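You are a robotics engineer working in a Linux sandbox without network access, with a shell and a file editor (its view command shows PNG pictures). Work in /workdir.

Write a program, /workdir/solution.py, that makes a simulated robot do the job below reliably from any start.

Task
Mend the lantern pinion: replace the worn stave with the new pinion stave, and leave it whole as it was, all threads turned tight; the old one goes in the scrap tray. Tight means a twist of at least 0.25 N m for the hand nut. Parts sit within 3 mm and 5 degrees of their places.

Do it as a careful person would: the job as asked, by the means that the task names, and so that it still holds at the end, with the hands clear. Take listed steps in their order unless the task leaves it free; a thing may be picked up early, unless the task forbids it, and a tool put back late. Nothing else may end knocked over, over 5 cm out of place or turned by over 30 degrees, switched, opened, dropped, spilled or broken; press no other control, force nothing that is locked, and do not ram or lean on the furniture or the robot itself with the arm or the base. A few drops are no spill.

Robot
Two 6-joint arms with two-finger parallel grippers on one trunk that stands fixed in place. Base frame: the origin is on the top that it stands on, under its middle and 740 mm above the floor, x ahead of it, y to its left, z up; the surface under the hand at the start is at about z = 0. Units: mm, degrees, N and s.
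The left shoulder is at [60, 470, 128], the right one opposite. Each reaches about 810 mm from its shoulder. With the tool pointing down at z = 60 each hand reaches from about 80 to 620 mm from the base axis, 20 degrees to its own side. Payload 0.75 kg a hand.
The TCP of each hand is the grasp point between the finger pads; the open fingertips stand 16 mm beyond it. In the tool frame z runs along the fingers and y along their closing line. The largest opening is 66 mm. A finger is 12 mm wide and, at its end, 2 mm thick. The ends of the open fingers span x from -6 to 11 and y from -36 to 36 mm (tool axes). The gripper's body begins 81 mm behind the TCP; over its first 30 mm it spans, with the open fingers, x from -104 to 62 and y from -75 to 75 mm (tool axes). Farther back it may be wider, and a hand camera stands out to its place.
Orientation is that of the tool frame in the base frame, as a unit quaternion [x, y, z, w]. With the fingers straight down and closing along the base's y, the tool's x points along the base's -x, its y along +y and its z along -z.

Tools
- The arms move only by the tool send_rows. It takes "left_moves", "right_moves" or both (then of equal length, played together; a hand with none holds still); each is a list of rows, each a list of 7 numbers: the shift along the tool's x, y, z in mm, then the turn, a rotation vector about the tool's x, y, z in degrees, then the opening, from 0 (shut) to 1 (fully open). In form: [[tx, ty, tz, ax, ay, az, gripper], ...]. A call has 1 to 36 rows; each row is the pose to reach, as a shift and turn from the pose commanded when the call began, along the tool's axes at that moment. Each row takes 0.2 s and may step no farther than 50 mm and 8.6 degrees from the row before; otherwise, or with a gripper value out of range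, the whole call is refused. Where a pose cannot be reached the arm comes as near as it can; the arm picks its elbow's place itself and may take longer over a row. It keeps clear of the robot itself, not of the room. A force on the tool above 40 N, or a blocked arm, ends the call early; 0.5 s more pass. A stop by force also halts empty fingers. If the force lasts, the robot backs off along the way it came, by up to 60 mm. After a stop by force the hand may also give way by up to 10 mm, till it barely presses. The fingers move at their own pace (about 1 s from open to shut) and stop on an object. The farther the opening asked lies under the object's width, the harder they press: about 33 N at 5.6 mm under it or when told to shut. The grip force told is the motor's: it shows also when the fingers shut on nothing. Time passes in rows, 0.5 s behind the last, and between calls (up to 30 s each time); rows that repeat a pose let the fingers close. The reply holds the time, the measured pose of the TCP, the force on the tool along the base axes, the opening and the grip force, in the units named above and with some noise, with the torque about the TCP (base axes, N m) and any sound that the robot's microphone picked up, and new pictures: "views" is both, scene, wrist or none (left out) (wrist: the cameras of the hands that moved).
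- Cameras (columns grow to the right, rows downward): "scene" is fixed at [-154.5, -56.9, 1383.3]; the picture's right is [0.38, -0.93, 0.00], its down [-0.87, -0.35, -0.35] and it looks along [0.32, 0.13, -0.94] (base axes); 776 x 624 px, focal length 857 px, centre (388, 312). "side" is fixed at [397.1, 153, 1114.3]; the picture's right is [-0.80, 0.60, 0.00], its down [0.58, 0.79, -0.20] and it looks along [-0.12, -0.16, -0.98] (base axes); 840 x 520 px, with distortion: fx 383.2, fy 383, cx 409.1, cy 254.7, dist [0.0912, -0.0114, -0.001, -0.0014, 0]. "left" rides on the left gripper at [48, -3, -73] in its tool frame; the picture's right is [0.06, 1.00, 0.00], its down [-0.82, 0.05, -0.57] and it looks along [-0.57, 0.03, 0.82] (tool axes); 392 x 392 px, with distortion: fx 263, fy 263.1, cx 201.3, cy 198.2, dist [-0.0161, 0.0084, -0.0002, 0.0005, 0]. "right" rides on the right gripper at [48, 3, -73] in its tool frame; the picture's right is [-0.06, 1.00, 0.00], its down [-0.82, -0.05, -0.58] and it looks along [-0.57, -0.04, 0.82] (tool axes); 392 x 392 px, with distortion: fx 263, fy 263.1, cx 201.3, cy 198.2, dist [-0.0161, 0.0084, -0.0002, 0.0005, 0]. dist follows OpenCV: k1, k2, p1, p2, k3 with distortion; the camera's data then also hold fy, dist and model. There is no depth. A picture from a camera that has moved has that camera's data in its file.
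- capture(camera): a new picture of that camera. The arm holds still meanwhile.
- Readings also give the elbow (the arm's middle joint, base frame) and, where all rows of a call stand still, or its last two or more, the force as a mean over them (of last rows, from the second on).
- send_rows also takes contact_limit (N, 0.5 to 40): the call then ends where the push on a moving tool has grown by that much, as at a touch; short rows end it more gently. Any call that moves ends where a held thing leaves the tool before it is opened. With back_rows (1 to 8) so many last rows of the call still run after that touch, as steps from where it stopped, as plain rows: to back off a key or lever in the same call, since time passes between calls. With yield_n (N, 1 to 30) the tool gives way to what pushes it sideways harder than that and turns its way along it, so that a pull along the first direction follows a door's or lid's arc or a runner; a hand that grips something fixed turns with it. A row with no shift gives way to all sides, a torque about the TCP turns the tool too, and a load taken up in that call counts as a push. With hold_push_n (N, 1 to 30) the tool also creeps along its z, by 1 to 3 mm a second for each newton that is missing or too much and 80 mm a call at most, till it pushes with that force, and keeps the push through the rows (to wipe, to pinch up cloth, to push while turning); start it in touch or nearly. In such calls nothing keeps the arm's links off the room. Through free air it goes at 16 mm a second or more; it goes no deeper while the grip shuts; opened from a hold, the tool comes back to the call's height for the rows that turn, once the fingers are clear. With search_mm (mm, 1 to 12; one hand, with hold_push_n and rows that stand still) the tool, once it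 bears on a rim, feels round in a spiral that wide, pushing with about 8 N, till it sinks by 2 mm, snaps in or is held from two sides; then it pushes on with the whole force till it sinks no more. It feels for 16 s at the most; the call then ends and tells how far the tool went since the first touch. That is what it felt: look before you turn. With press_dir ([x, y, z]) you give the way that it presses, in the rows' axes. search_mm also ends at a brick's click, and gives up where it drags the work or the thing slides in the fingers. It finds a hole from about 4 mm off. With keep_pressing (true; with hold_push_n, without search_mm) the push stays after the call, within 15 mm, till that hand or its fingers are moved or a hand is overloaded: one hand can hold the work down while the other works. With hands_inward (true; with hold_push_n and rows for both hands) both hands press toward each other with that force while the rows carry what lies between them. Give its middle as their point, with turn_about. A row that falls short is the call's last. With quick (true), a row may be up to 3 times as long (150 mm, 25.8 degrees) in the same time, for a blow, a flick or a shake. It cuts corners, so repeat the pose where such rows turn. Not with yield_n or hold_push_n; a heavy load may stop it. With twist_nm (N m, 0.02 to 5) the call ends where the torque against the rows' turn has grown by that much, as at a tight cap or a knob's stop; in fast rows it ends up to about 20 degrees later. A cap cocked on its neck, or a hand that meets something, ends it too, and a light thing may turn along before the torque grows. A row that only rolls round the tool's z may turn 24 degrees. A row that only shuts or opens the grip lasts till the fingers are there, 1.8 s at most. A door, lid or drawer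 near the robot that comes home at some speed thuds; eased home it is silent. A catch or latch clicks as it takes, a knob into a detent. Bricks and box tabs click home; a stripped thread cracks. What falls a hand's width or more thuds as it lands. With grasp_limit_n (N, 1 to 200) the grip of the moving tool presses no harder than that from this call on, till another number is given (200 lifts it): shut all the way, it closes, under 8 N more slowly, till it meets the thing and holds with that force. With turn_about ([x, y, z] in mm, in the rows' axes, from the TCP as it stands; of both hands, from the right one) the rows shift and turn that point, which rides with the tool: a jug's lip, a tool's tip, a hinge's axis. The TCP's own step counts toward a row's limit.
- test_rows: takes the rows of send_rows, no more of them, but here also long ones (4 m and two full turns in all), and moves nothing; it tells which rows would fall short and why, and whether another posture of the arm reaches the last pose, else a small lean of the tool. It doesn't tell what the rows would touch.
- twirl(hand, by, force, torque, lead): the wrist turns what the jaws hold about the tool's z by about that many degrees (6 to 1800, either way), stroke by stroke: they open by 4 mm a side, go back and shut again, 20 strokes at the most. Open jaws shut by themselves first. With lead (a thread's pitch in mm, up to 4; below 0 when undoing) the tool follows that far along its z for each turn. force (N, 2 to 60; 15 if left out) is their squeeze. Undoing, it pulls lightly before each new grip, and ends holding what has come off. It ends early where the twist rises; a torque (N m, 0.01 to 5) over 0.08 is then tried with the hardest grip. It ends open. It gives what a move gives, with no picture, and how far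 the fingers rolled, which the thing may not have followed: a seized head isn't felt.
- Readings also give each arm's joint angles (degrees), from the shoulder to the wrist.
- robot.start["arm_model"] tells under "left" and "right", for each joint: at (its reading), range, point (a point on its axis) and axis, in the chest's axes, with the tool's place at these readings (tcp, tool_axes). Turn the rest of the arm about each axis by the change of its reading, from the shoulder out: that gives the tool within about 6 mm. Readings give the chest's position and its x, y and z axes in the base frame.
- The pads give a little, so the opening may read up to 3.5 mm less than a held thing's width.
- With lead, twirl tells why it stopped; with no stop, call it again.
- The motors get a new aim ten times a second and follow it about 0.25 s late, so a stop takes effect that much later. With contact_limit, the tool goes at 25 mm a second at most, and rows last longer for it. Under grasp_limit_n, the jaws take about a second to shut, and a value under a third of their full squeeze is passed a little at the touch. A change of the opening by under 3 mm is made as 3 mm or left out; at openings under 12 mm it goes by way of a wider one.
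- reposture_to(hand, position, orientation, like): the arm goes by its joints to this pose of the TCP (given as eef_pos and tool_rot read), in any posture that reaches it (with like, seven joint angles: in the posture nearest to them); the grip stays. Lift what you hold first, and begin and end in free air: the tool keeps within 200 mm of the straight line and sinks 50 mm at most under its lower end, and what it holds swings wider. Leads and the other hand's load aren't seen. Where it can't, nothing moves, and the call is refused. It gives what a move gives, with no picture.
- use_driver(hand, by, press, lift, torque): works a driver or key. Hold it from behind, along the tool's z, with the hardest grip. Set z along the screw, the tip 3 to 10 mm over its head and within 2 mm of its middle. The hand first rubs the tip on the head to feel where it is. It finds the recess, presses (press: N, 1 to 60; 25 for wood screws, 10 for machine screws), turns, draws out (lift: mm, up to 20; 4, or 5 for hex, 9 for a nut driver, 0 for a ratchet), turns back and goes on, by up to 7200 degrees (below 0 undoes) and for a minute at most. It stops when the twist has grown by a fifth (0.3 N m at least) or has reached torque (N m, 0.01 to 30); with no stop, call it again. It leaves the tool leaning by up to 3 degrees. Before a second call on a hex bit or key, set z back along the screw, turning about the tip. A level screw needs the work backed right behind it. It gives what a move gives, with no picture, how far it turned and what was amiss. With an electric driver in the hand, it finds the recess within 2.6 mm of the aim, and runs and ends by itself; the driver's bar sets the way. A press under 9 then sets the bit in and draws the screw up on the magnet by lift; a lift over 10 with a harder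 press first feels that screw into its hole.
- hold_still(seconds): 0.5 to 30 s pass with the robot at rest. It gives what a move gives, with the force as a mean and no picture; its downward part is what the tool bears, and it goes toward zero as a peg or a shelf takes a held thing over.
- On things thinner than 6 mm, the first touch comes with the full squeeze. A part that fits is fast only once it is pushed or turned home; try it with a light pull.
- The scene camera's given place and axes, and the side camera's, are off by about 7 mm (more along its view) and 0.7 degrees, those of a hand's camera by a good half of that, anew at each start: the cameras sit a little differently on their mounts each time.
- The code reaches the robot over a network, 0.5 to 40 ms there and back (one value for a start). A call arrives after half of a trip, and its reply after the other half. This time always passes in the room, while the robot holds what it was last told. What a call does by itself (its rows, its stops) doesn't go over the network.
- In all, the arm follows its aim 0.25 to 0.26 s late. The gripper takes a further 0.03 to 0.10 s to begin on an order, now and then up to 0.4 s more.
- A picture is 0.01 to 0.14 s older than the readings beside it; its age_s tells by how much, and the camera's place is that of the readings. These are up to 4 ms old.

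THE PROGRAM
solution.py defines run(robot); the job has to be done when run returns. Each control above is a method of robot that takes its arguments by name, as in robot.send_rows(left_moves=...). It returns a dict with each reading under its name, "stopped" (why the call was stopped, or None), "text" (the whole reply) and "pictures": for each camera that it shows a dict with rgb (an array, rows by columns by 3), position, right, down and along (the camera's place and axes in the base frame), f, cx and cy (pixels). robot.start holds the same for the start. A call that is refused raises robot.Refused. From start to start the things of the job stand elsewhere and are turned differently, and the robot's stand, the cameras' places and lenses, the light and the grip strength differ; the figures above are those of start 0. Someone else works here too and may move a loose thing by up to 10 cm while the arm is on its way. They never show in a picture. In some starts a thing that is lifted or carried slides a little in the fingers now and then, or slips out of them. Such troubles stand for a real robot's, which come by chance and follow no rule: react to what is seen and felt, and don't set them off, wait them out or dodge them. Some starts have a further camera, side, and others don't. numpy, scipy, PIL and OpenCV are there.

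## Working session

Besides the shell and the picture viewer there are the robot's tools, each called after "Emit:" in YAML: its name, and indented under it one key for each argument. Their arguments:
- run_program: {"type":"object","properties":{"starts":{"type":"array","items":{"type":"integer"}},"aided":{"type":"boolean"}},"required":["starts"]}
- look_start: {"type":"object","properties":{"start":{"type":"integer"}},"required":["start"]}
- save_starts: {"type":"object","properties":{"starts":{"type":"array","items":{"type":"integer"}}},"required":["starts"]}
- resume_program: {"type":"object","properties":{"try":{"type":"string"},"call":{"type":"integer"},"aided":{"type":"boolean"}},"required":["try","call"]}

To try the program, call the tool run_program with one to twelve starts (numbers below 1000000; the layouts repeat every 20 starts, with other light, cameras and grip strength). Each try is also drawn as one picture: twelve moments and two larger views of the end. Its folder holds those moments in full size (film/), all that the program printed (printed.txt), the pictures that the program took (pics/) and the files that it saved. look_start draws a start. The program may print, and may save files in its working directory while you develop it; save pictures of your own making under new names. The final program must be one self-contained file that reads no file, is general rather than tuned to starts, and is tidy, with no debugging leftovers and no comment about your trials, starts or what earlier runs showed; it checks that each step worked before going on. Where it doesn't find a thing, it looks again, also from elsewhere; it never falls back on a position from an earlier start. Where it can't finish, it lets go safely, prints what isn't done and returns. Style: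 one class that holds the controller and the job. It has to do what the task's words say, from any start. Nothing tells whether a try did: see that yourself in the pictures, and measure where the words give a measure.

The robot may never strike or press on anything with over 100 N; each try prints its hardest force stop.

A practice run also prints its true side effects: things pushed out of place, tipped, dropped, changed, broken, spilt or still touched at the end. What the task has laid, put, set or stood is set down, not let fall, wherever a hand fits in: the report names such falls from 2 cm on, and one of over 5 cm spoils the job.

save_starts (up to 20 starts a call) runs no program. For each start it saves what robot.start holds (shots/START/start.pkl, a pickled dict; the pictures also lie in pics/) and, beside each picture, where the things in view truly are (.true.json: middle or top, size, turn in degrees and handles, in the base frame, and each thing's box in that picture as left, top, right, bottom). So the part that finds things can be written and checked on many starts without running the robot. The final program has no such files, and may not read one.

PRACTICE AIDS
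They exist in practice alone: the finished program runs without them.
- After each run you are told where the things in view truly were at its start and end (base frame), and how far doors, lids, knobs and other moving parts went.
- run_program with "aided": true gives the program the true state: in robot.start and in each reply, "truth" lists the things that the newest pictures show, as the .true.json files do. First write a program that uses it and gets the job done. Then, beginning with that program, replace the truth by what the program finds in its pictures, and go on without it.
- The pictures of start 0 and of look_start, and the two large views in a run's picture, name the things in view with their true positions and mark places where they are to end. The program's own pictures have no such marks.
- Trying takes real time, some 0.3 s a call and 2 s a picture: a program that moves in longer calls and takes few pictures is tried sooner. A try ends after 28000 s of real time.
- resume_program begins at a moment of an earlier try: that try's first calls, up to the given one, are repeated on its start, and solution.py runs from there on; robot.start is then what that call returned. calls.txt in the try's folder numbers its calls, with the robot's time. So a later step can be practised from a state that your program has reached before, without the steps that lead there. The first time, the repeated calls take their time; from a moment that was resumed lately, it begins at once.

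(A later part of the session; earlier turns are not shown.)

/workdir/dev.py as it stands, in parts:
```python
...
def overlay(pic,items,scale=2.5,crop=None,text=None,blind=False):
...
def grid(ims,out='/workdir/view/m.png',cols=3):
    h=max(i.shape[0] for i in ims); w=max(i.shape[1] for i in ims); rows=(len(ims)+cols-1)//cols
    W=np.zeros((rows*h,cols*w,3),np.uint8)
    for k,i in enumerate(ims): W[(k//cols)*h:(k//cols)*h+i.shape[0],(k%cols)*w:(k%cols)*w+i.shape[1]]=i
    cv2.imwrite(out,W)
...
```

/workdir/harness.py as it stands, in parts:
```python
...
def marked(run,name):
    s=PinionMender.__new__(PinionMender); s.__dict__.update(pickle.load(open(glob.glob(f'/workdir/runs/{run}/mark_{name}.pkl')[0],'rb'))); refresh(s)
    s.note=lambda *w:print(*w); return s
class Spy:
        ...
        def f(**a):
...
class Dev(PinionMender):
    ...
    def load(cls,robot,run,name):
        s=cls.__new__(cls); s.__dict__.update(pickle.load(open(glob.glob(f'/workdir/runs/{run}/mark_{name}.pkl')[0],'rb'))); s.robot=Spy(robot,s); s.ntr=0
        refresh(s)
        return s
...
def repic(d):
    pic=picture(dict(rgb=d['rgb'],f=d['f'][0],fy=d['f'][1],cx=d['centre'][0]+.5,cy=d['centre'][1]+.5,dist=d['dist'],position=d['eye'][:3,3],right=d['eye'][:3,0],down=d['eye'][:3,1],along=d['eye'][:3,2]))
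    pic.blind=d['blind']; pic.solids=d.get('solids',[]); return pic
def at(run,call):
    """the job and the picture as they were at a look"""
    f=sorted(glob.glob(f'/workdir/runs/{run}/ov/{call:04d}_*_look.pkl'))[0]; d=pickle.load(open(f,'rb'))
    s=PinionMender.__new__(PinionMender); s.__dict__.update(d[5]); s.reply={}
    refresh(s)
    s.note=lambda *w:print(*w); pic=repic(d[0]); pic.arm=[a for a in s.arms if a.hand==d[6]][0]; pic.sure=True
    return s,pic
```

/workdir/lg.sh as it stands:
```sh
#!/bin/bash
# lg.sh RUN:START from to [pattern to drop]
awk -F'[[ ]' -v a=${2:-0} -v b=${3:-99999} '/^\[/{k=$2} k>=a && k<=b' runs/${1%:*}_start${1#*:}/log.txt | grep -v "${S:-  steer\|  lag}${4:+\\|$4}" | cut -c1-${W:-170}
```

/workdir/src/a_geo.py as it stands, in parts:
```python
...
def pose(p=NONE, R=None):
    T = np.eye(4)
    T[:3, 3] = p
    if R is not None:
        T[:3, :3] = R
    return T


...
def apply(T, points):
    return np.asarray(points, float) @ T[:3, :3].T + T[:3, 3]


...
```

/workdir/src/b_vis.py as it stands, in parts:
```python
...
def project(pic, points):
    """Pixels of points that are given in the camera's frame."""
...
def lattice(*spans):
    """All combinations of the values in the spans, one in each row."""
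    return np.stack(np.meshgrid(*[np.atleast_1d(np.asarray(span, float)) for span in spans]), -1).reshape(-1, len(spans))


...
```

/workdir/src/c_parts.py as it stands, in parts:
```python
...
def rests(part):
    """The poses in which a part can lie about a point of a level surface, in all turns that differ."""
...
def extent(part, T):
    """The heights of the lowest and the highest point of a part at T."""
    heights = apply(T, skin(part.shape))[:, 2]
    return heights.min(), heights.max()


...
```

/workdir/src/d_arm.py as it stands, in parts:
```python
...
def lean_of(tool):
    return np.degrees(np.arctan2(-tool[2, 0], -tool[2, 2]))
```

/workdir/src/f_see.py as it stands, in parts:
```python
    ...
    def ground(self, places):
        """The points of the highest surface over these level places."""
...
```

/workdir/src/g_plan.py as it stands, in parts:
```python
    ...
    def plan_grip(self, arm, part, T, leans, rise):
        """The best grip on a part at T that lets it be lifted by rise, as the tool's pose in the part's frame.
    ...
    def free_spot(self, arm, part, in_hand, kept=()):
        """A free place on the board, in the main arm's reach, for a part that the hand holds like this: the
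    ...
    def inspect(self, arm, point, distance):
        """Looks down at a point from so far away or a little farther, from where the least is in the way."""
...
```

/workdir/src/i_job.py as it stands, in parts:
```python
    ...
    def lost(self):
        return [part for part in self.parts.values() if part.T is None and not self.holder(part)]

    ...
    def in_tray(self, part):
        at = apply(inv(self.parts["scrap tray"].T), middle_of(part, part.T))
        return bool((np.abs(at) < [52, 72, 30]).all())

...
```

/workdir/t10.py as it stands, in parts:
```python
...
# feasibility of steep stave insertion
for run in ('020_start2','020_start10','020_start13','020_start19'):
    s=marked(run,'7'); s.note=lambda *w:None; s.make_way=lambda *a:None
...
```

```bash
cd /workdir && cat > t11.py <<'E'
from harness import *
s,pic=at('020_start10',421); s.keep=lambda *a:None
worn=s.parts['worn stave']; t=time.time()
pt=s.ground(worn.last[None,:2])[0]; print(pt)
print(s.spy(pic,worn,pt,250,0.55),time.time()-t, s.in_tray(worn))
s=marked('020_start19','t1'); s.keep=lambda *a:None
import glob
calls=[int(f.split('/')[-1][:4]) for f in sorted(glob.glob('runs/020_start19/ov/*spy.jpg'))]; print(calls)
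for c in sorted(set(calls)):
    s,pic=at('020_start19',c); s.keep=lambda *a:None
    for p in s.lost()[:1]:
        t=time.time(); print(p.name,s.spy(pic,p,s.ground(p.last[None,:2])[0],250,0.55),time.time()-t)
s=marked('020_start2','2'); s.travel=lambda *a:None; s.look=lambda *a:None
for arm in s.arms:
  for pt in apply(s.board, lattice([-30, 130], [-330, -110, 110, 330], BOARD_TOP)):
    t=time.time()
    try: s.inspect(arm,pt,330); s.inspect(arm,pt,200)
    except Trouble as e: print(pt,e)
print(time.time()-t)
cap=s.parts['thread cap']; arm=s.main
for R in rests(cap)[[0,1,2,6,11,15]]:
    cap.T=pose([380,-200,12])@R
    g=s.plan_grip(arm,cap,cap.T,LEANS,45); sp=s.free_spot(arm,cap,inv(g)); print('theta',lean_of(g),'release tilt',np.degrees(np.arccos(sp[2,2])),extent(cap,sp))
E
python3 t11.py
```

```text
[260.89 172.1   12.  ]
spy worn stave True 15 38 [[   0.     0.     1. ]
 [ 256.1 -118.1   61.2]]
spy worn stave False 61 64 [[  0.2   1.    0. ]
 [250.2 128.2  19.2]]
found worn stave False [[  0.2   1.    0. ]
 [250.2 128.2  21. ]]
True 9.708454132080078 True
[18, 20, 210, 210, 408, 408, 408, 410, 410, 410]
spy new stave False 45 51 [[  -0.    -0.     1. ]
 [ 302.  -195.6   11.3]]
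spy new stave False 27 39 [[   0.6    0.8    0. ]
 [ 277.9 -228.6   32.3]]
found new stave False [[   0.     0.     1. ]
 [ 301.9 -195.9   11.3]]
new stave True 11.453916311264038
spy scrap tray False 114 116 [[ -0.   -0.    1. ]
 [259.1 278.3   9.8]]
found scrap tray False [[  0.    0.    1. ]
 [259.1 277.8   9.7]]
scrap tray True 8.842927694320679
spy hand nut True 40 122 [[ -0.    0.    1. ]
 [291.1  10.8 194.8]]
spy hand nut False 123 124 [[  1.   -0.   -0.1]
 [170.4  18.1  29.5]]
found hand nut False [[  1.   -0.    0. ]
 [170.3  18.1  28.9]]
hand nut True 7.979306936264038
spy worn stave True 0 0 [[  0.    0.    1. ]
 [254.7 -10.5  61. ]]
spy worn stave False 59 64 [[ -0.    1.    0. ]
 [260.2 231.6  17.7]]
found worn stave False [[ -0.    1.    0. ]
 [260.2 231.6  18.4]]
worn stave True 12.02488899230957
spy worn stave True 0 0 [[  0.    0.    1. ]
 [254.7 -10.5  61. ]]
spy worn stave False 59 64 [[ -0.    1.    0. ]
 [259.4 231.5  19.1]]
found worn stave False [[ -0.    1.    0. ]
 [259.4 231.5  19.9]]
worn stave True 11.212931632995605
chosen left [ 188. -122.  225.] yaw -77 lean 30 cost room ease [ 6.  25.  35.9]
[ 258.09 -372.59   12.  ] the left hand finds no room
[ 418.09 -372.69   12.  ] the left hand finds no room
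chosen left [210. -28. 207.] yaw -72 lean 15 cost room ease [ 2.  25.  47.7]
chosen left [182. -66. 183.] yaw -52 lean 15 cost room ease [ 7.  25.  39.5]
chosen left [442.  26. 166.] yaw -100 lean 30 cost room ease [ 4.  25.  32.8]
chosen left [432. -38. 118.] yaw -100 lean 30 cost room ease [ 6.  25.  21.1]
chosen left [216. 134. 235.] yaw -64 lean 0 cost room ease [ 0. 25. 34.]
chosen left [230. 112. 105.] yaw -64 lean 15 cost room ease [ 1.  25.  35.4]
chosen left [360. 121. 235.] yaw -48 lean 0 cost room ease [ 0.  25.  26.4]
chosen left [397.  83. 116.] yaw -48 lean 0 cost room ease [ 0.  25.  36.6]
chosen left [195. 335. 235.] yaw -43 lean 0 cost room ease [ 0.  25.  31.5]
chosen left [235. 301. 116.] yaw -43 lean 0 cost room ease [ 0.  25.  47.8]
chosen left [345. 316. 235.] yaw -27 lean 0 cost room ease [ 0.  25.  35.2]
chosen left [392. 294. 116.] yaw -27 lean 0 cost room ease [ 0.  25.  55.2]
chosen right [ 177. -403.  244.] yaw 26 lean 0 cost room ease [ 0.  25.  26.2]
chosen right [ 253. -369.  130.] yaw 26 lean -15 cost room ease [ 1.  25.  43.4]
chosen right [ 333. -387.  244.] yaw 15 lean 0 cost room ease [ 0.  25.  34.7]
chosen right [ 385. -377.  125.] yaw 15 lean 0 cost room ease [ 0. 25. 54.]
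chosen right [ 206. -221.  244.] yaw 58 lean 0 cost room ease [ 0.  25.  34.8]
chosen right [ 236. -178.  125.] yaw 58 lean 0 cost room ease [ 0.  25.  54.2]
chosen right [ 349. -203.  244.] yaw 42 lean 0 cost room ease [ 0.  25.  31.9]
chosen right [ 390. -171.  125.] yaw 42 lean 0 cost room ease [ 0.  25.  49.6]
chosen right [201. -64. 214.] yaw 70 lean 15 cost room ease [ 2.  25.  54.7]
chosen right [197.  62. 113.] yaw 10 lean 15 cost room ease [ 4.  25.  30.6]
chosen right [376. -69. 214.] yaw 76 lean 15 cost room ease [ 2.  25.  45.7]
chosen right [422. -26. 152.] yaw 96 lean 15 cost room ease [ 5.  25.  28.5]
chosen right [202. 105. 170.] yaw 75 lean 30 cost room ease [ 3.  25.  40.5]
chosen right [221. 167. 123.] yaw 75 lean 30 cost room ease [ 5.  25.  21.9]
chosen right [330. 119. 170.] yaw 65 lean 30 cost room ease [ 2.  25.  21.6]
[418.48 287.31  12.  ] the right hand finds no room
0.5476455688476562
chosen right [ 380. -200.   33.] yaw 112 lean 14 cost room ease [ 3.6  7.  39.4]
chosen right [ 415. -152.   33.] yaw 42 lean 14 cost room ease [-3.  12.  30.9]
theta 14.0 release tilt 1.4787793334710982e-06 (np.float64(12.0), np.float64(31.999999999999993))
chosen right [ 381. -202.   32.] yaw 112 lean 28 cost room ease [ 5.1  4.9 39.9]
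chosen right [ 332. -359.   32.] yaw 22 lean -40 cost room ease [-1.1 12.  26.4]
theta -152.0 release tilt 112.0 (np.float64(12.000000000000004), np.float64(39.56686895844823))Traceback (most recent call last):
  File "/workdir/t11.py", line 23, in <module>
    g=s.plan_grip(arm,cap,cap.T,LEANS,45); sp=s.free_spot(arm,cap,inv(g)); print('theta',lean_of(g),'release tilt',np.degrees(np.arccos(sp[2,2])),extent(cap,sp))
  File "/tmp/built_85983742.py", line 1311, in plan_grip
    return inv(T) @ self.choose(arm, options, hand_points(part.opening), (0, 15, rise), part)
                    ~~~~~~~~~~~^^^^^^^^^^^^^^^^^^^^^^^^^^^^^^^^^^^^^^^^^^^^^^^^^^^^^^^^^^^^^^
  File "/tmp/built_85983742.py", line 1286, in choose
    raise Trouble(f"the {arm.hand} hand finds no room")
RuntimeError: the right hand finds no room
```

```bash
cd /workdir && ./lg.sh 020:19 205 215; grep "^\[210\]" runs/020_start19/truth.txt | tr ';' '\n' | grep -i "nut"; python3 - <<'E'
from harness import *
s,pic=at('020_start19',210); ims=[]
s.keep=lambda n,pic,items: ims.append(overlay(pic,items,2))
p=s.lost()[0]; s.spy(pic,p,s.ground(p.last[None,:2])[0],250,0.55)
ims.append(cv2.imread(sorted(glob.glob('runs/020_start19/ov/0210*spy.jpg'))[-1]))
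grid(ims)
E
```

```text
[205 308s] look left 198 212 moved [0.03 0.13 0.05] strain 0.4
[205 308s] held hand nut (69, 85) (68, 86) False [-0.  -0.3  0. ] [-0.6  1.4  0.5] at [289.2  11.2 218.1] 1.3 -143.8
      true [288.0, 13.0, 227.0] yaw 156.0 tilt 1
[205 308s] chosen left [423. 100.  34.] yaw -46 lean 15 cost room ease [-1.7 12.  38.1]
[205 308s] route left [423. 100.  66.] (4, 10) [0. 0. 0.] [13. 26.]
[206 308s] SAID send_rows {'views': 'none'} stopped in row 6 (left hand): the held thing left the tool; the commanded pose is now the measured one
[206 314s] TROUBLE the hand nut has left the fingers
[206 314s] MARK t1 call 206
[208 316s] route left [238. 185. 260.] (0, 1) [0. 0. 0.] [40. 40.]
[210 320s] look left 453 505 moved [-0.1   0.16 -0.22] strain 0.9
[210 320s] spy hand nut True 38 111 [[  0.    0.    1. ]
 [290.9  10.8 180.9]]
[210 320s] spy hand nut False 107 123 [[ -0.   -0.    1. ]
 [310.   43.3 148.9]]
[210 320s] found hand nut False [[  0.    0.    1. ]
 [309.9  43.2 148.9]]
      true [308.0, 46.0, 159.0] yaw 161.0 tilt 0
[210 320s] MARK 4 call 210
[210 320s] chosen left [290.  10. 187.] yaw -112 lean 14 cost room ease [ 2.4  8.  29.1]
[210 320s] route left [290.  10. 232.] (0, 1) [0. 0. 0.] [40. 28.]
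[212 328s] look left 187 216 moved [-0.05  0.31  0.19] strain 0.9
[212 328s] part washer 60 74 [-0.2  0.2 -0.2] [-0.1  0.   0. ] [290.   10.3 167.8]
      true [289.0, 12.0, 172.0] yaw -88.0 tilt 0
 hand nut [308.0, 46.0, 159.0] 161.0 0
spy hand nut True 40 122 [[ -0.    0.    1. ]
 [291.1  10.8 194.8]]
spy hand nut False 123 124 [[  1.   -0.   -0.1]
 [170.4  18.1  29.5]]
found hand nut False [[  1.   -0.    0. ]
 [170.3  18.1  28.9]]
```

View /workdir/view/m.png

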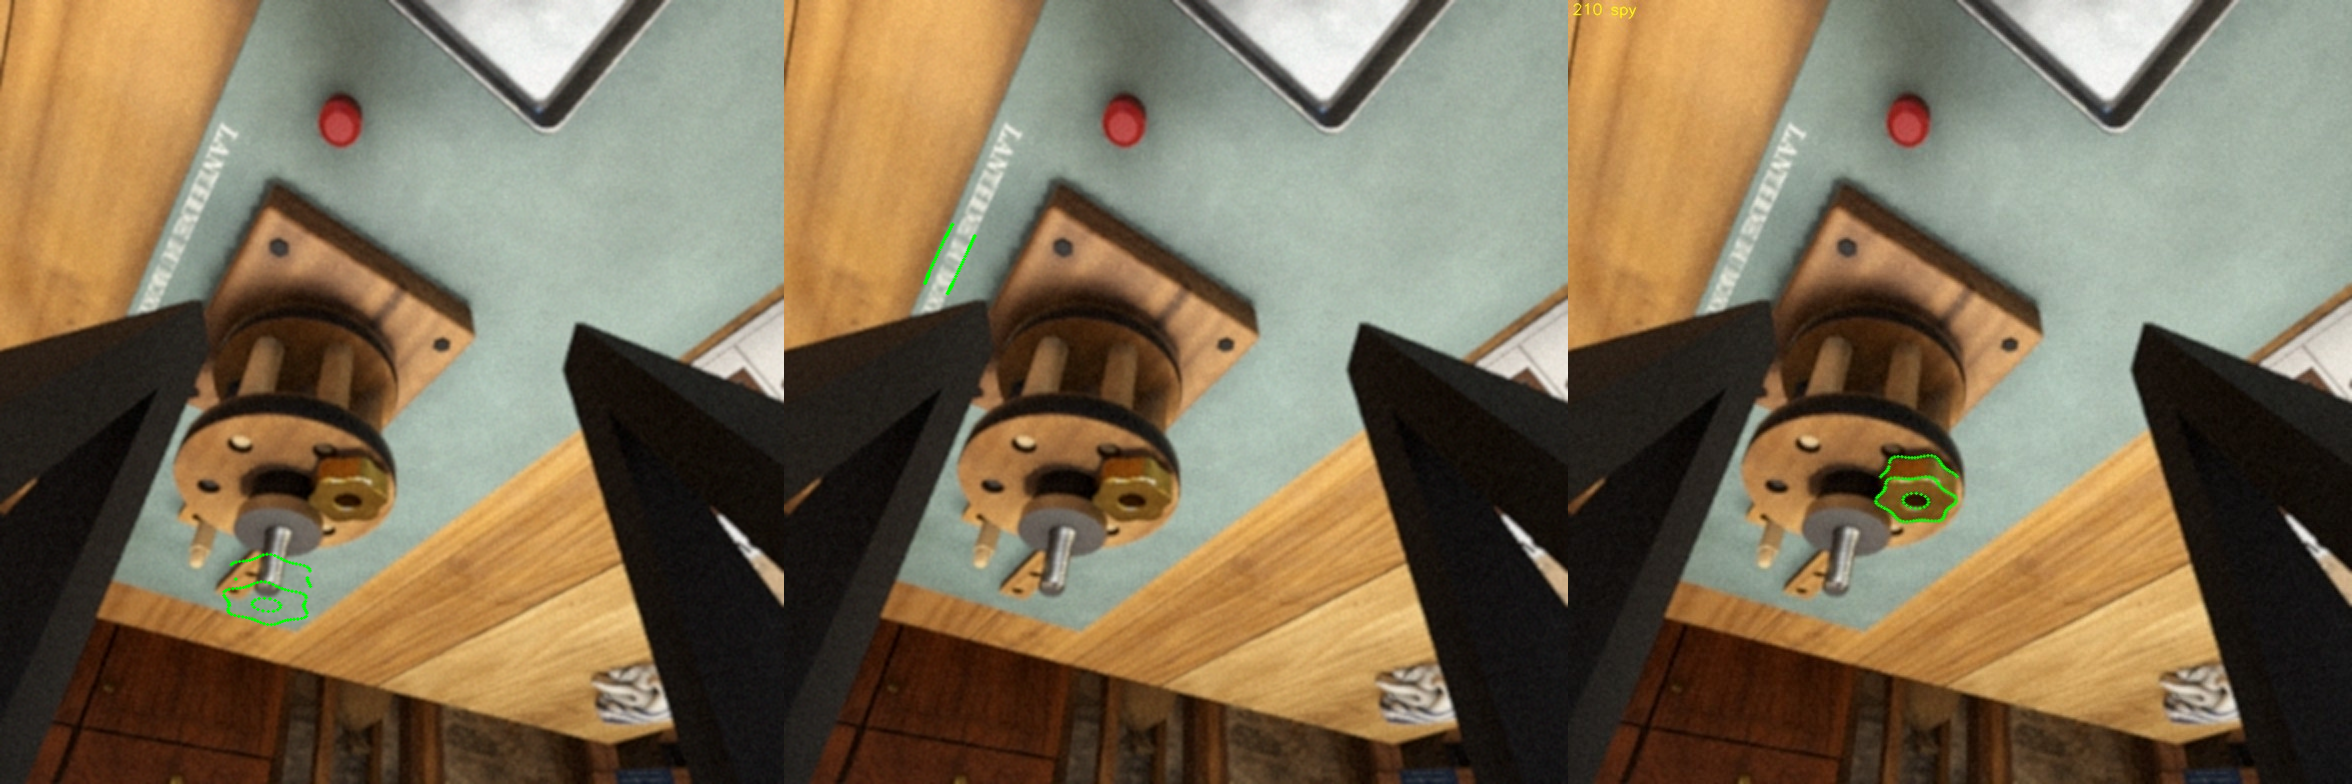

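```bash
cd /workdir && ./lg.sh 020:2 700 1003 "route\|chosen\|stroke\|true\|look\|part" | head -30; python3 - <<'E'
from harness import *
import re
fs=sorted(glob.glob('runs/020_start2/ov/*held.pkl')); ims=[]
for f in fs:
    d=pickle.load(open(f,'rb')); held=[k for k,v in d[1].items() if v[0] is None]
    if held and held[0] in('thread cap','hand nut') and d[6]=='left':
        pic=repic(d[0]); T=d[4][0]; c=project(pic,apply(inv(pic.eye)@T,UP*10)); kind=held[0].split()[1]
        crop=(c[0]-36,c[1]-26,c[0]+36,c[1]+26)
        ims.append(overlay(pic,[],9,crop,text=f.split('/')[-1])); ims.append(overlay(pic,[(KINDS[kind].shape,T)],9,crop))
grid(ims[:4]+ims[-2:],cols=2)
E
```

```text
[717 823s] inserted [-1.7 -0.5  2.1] [ 2.6  3.5 29.7]
[726 832s] MARK 11 call 726
[760 864s] held hand nut (67, 86) (66, 86) False [-0.2  0.2 -0.2] [-0.1 -0.3 -0.4] at [ 460.1 -240.7   38.7] 0.4 -90.1
[765 876s] held hand nut (101, 127) (99, 131) False [ 0.2 -0.4  0.3] [0.  0.7 0.8] at [287.7 -42.9 225.8] 0.0 -59.4
[771 882s] held hand nut (91, 129) (115, 175) False [-0.5  0.8 -0.8] [ 1.8  0.6 -0.4] at [287.6 -42.5 211.1] 1.3 -59.8
[788 896s] inserted [-0.3 -0.1  1. ] [ 3.6  9.7 13. ]
[798 905s] MARK 12 call 798
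[874 1024s] SAID send_rows {'views': 'none', 'twist_nm': 0.12} stopped in row 5 (right hand): the torque grew by the amount asked; the commanded pose is now the measured 
[890 1040s] MARK 13 call 890
[920 1068s] held thread cap (11, 11) (11, 11) False [-0.1  0.3 -0. ] [ 0.3 -0.   0. ] at [ 223.2 -182.2   34.6] 0.4 -7.6
[925 1079s] held thread cap (17, 19) (23, 30) False [-0.   0.2  0. ] [ 0.4 -0.1  0. ] at [287.2 -42.4 227.2] 0.3 -9.6
[933 1086s] held thread cap (18, 19) (27, 30) True [-0.5 -2.   1.8] [-7.1  2.4  0. ] at [286.7 -45.5 215.1] 7.9 -9.8
[946 1096s] blocked [ 0.4 -0.5 -2.1]
[948 1097s] held thread cap (15, 18) (25, 30) True [-0.  -1.   0.3] [-3.8  1.1  0.2] at [287.1 -44.3 208.4] 3.1 -9.6
[958 1105s] held thread cap (14, 18) (19, 29) False [ 0.2  0.4 -0.4] [ 0.2 -0.1  0. ] at [287.5 -43.9 210.6] 0.7 -9.6
[990 1129s] SAID send_rows {'views': 'none'} heard: snap
[990 1129s] inserted [-1.8 -0.8 -1. ] [ 4.4 -1.1 18. ]
[1001 1139s] MARK 14 call 1001
```

View /workdir/view/m.png

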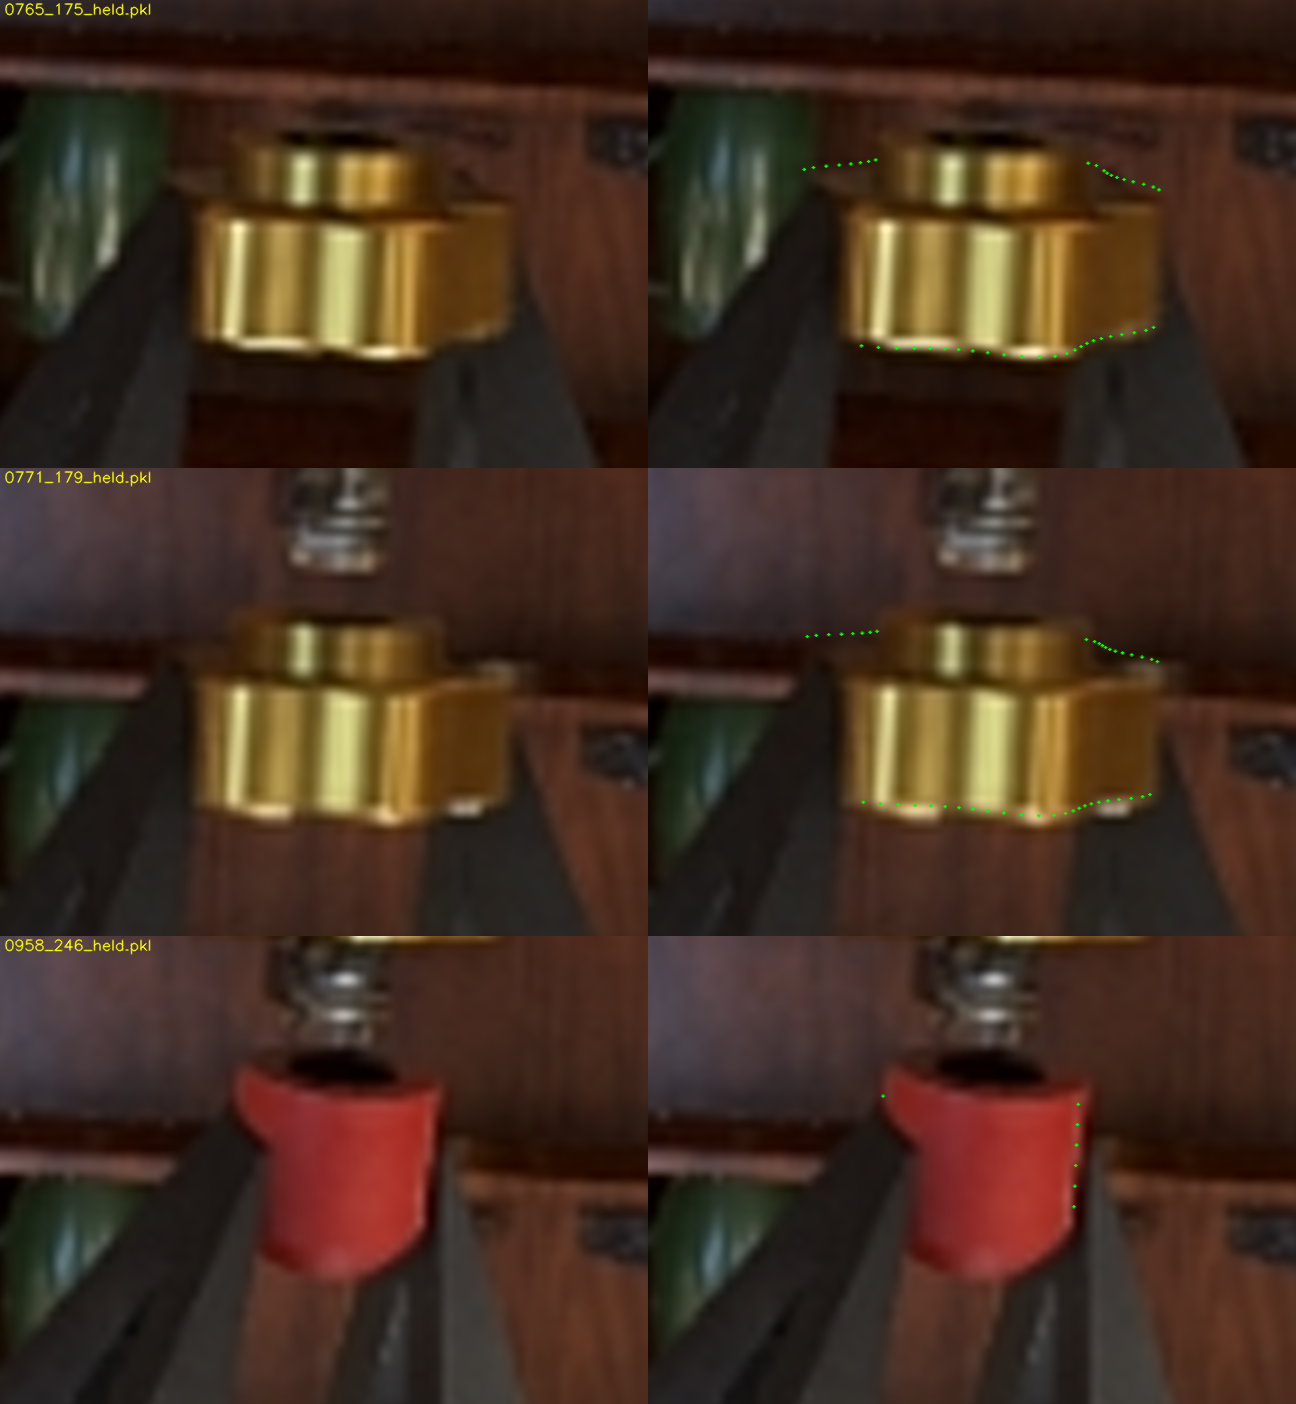

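```bash
cd /workdir && cat shapefit.py; python3 - <<'E'
from harness import *
ims=[]
for run in ('020_start2','020_start13'):
  for f in sorted(glob.glob(f'runs/{run}/ov/*.pkl')):
    if not f.endswith(('held.pkl','part.pkl')): continue
    d=pickle.load(open(f,'rb')); T=d[4][0]; capT,ih=d[1]['thread cap']
    if capT is None: capT=[v[0] for v in d[3].values() if v[1]<30]; capT=capT[0]@ih if capT else None
    if capT is None or np.linalg.norm(capT[:3,3]-T[:3,3])>6: continue
    pic=repic(d[0]); p=apply(inv(pic.eye)@T,UP*10); c=project(pic,p); w=22*263/p[2]
    im=overlay(pic,[(CAP,T)],330/(2*w),(c[0]-w,c[1]-w,c[0]+w,c[1]+w),text=f.split('/')[-1][:13]+d[6]); ims.append(im)
grid(ims[:24],cols=6)
E
```

```text
from harness import *
def load(run,call):
    f=sorted(glob.glob(f'/workdir/runs/{run}*/ov/{call:04d}_*.pkl'))[0]; d,parts,W,arms=pickle.load(open(f,'rb')); return repic(d),parts,W,arms
def test(run,call,thing,T,doubt=spread(2,3),others=(),reach=9,crop=None,scale=3.4,gam=0.75):
    pic,parts,W,arms=load(run,call)
    if callable(T): T=T(parts,W,arms)
    if callable(others): others=others(parts,W,arms)
    f=search(pic,thing,T,doubt,reach,others); f=fit(pic,thing,f.T,doubt,others,reaches=(3,2.5))
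    idx,pts,px,nr,pl,w,miss=pic.last; dist=np.linalg.norm(apply(f.T,pts)-pic.eye[:3,3],axis=1); tags=thing.edges[idx,16]
    g=gap(T,f.T)
    print(call,f.good,f.seen,'T',f.T[:3,3].round(1),'yaw',np.degrees(yaw_of(f.T)).round(1),'tilt',tilt_of(f.T).round(1),'moved',g[:3].round(1),np.degrees(g[3:]).round(1))
    print('    ',' '.join(f'{int(t)}:{np.median((miss*dist/263)[(tags==t)&(w>0)]):+.2f}({((tags==t)&(w>0)&(abs(miss)<1)).sum()}/{(tags==t).sum()})' for t in np.unique(tags) if ((tags==t)&(w>0)).any()))
    pic.rgb=(255*(pic.rgb/255.)**gam).astype(np.uint8)
    if crop is None: c=np.round((px.min(0)+px.max(0))/2); crop=[c[0]-75,c[1]-75,c[0]+75,c[1]+75]
    return overlay(pic,[(thing,f.T,others)],scale,crop,str(call))
held=lambda n,h='right': (lambda P,W,A: A[h][0]@P[n][1])
lying=lambda n: (lambda P,W,A: P[n][0])
if __name__=='__main__':
    ims=[test('013',215,NUT,held('nut')),test('013',237,NUT,lying('nut'),spread([2,2,.2],[.2,.2,5])),test('011',178,NUT,upright(290,-40,186.2,np.radians(30)),spread([1,1,1],[.2,.2,5]),[cylinder(0,0,1)]),
         test('013',260,WASHER,held('washer')),test('013',277,WASHER,held('washer')),test('013',291,WASHER,held('washer')),test('013',294,WASHER,held('washer')),test('013',316,WASHER,lying('washer'),spread([2,2,.2],.2)),test('013',292,WASHER,held('washer'))]
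    grid(ims,cols=3)
    D=joined([DISC,HUB_TOP])
    for c in (343,365,366,386,387,389): test('013',c,D,held('disc'),spread(2,[4,4,8]),reach=15)
```

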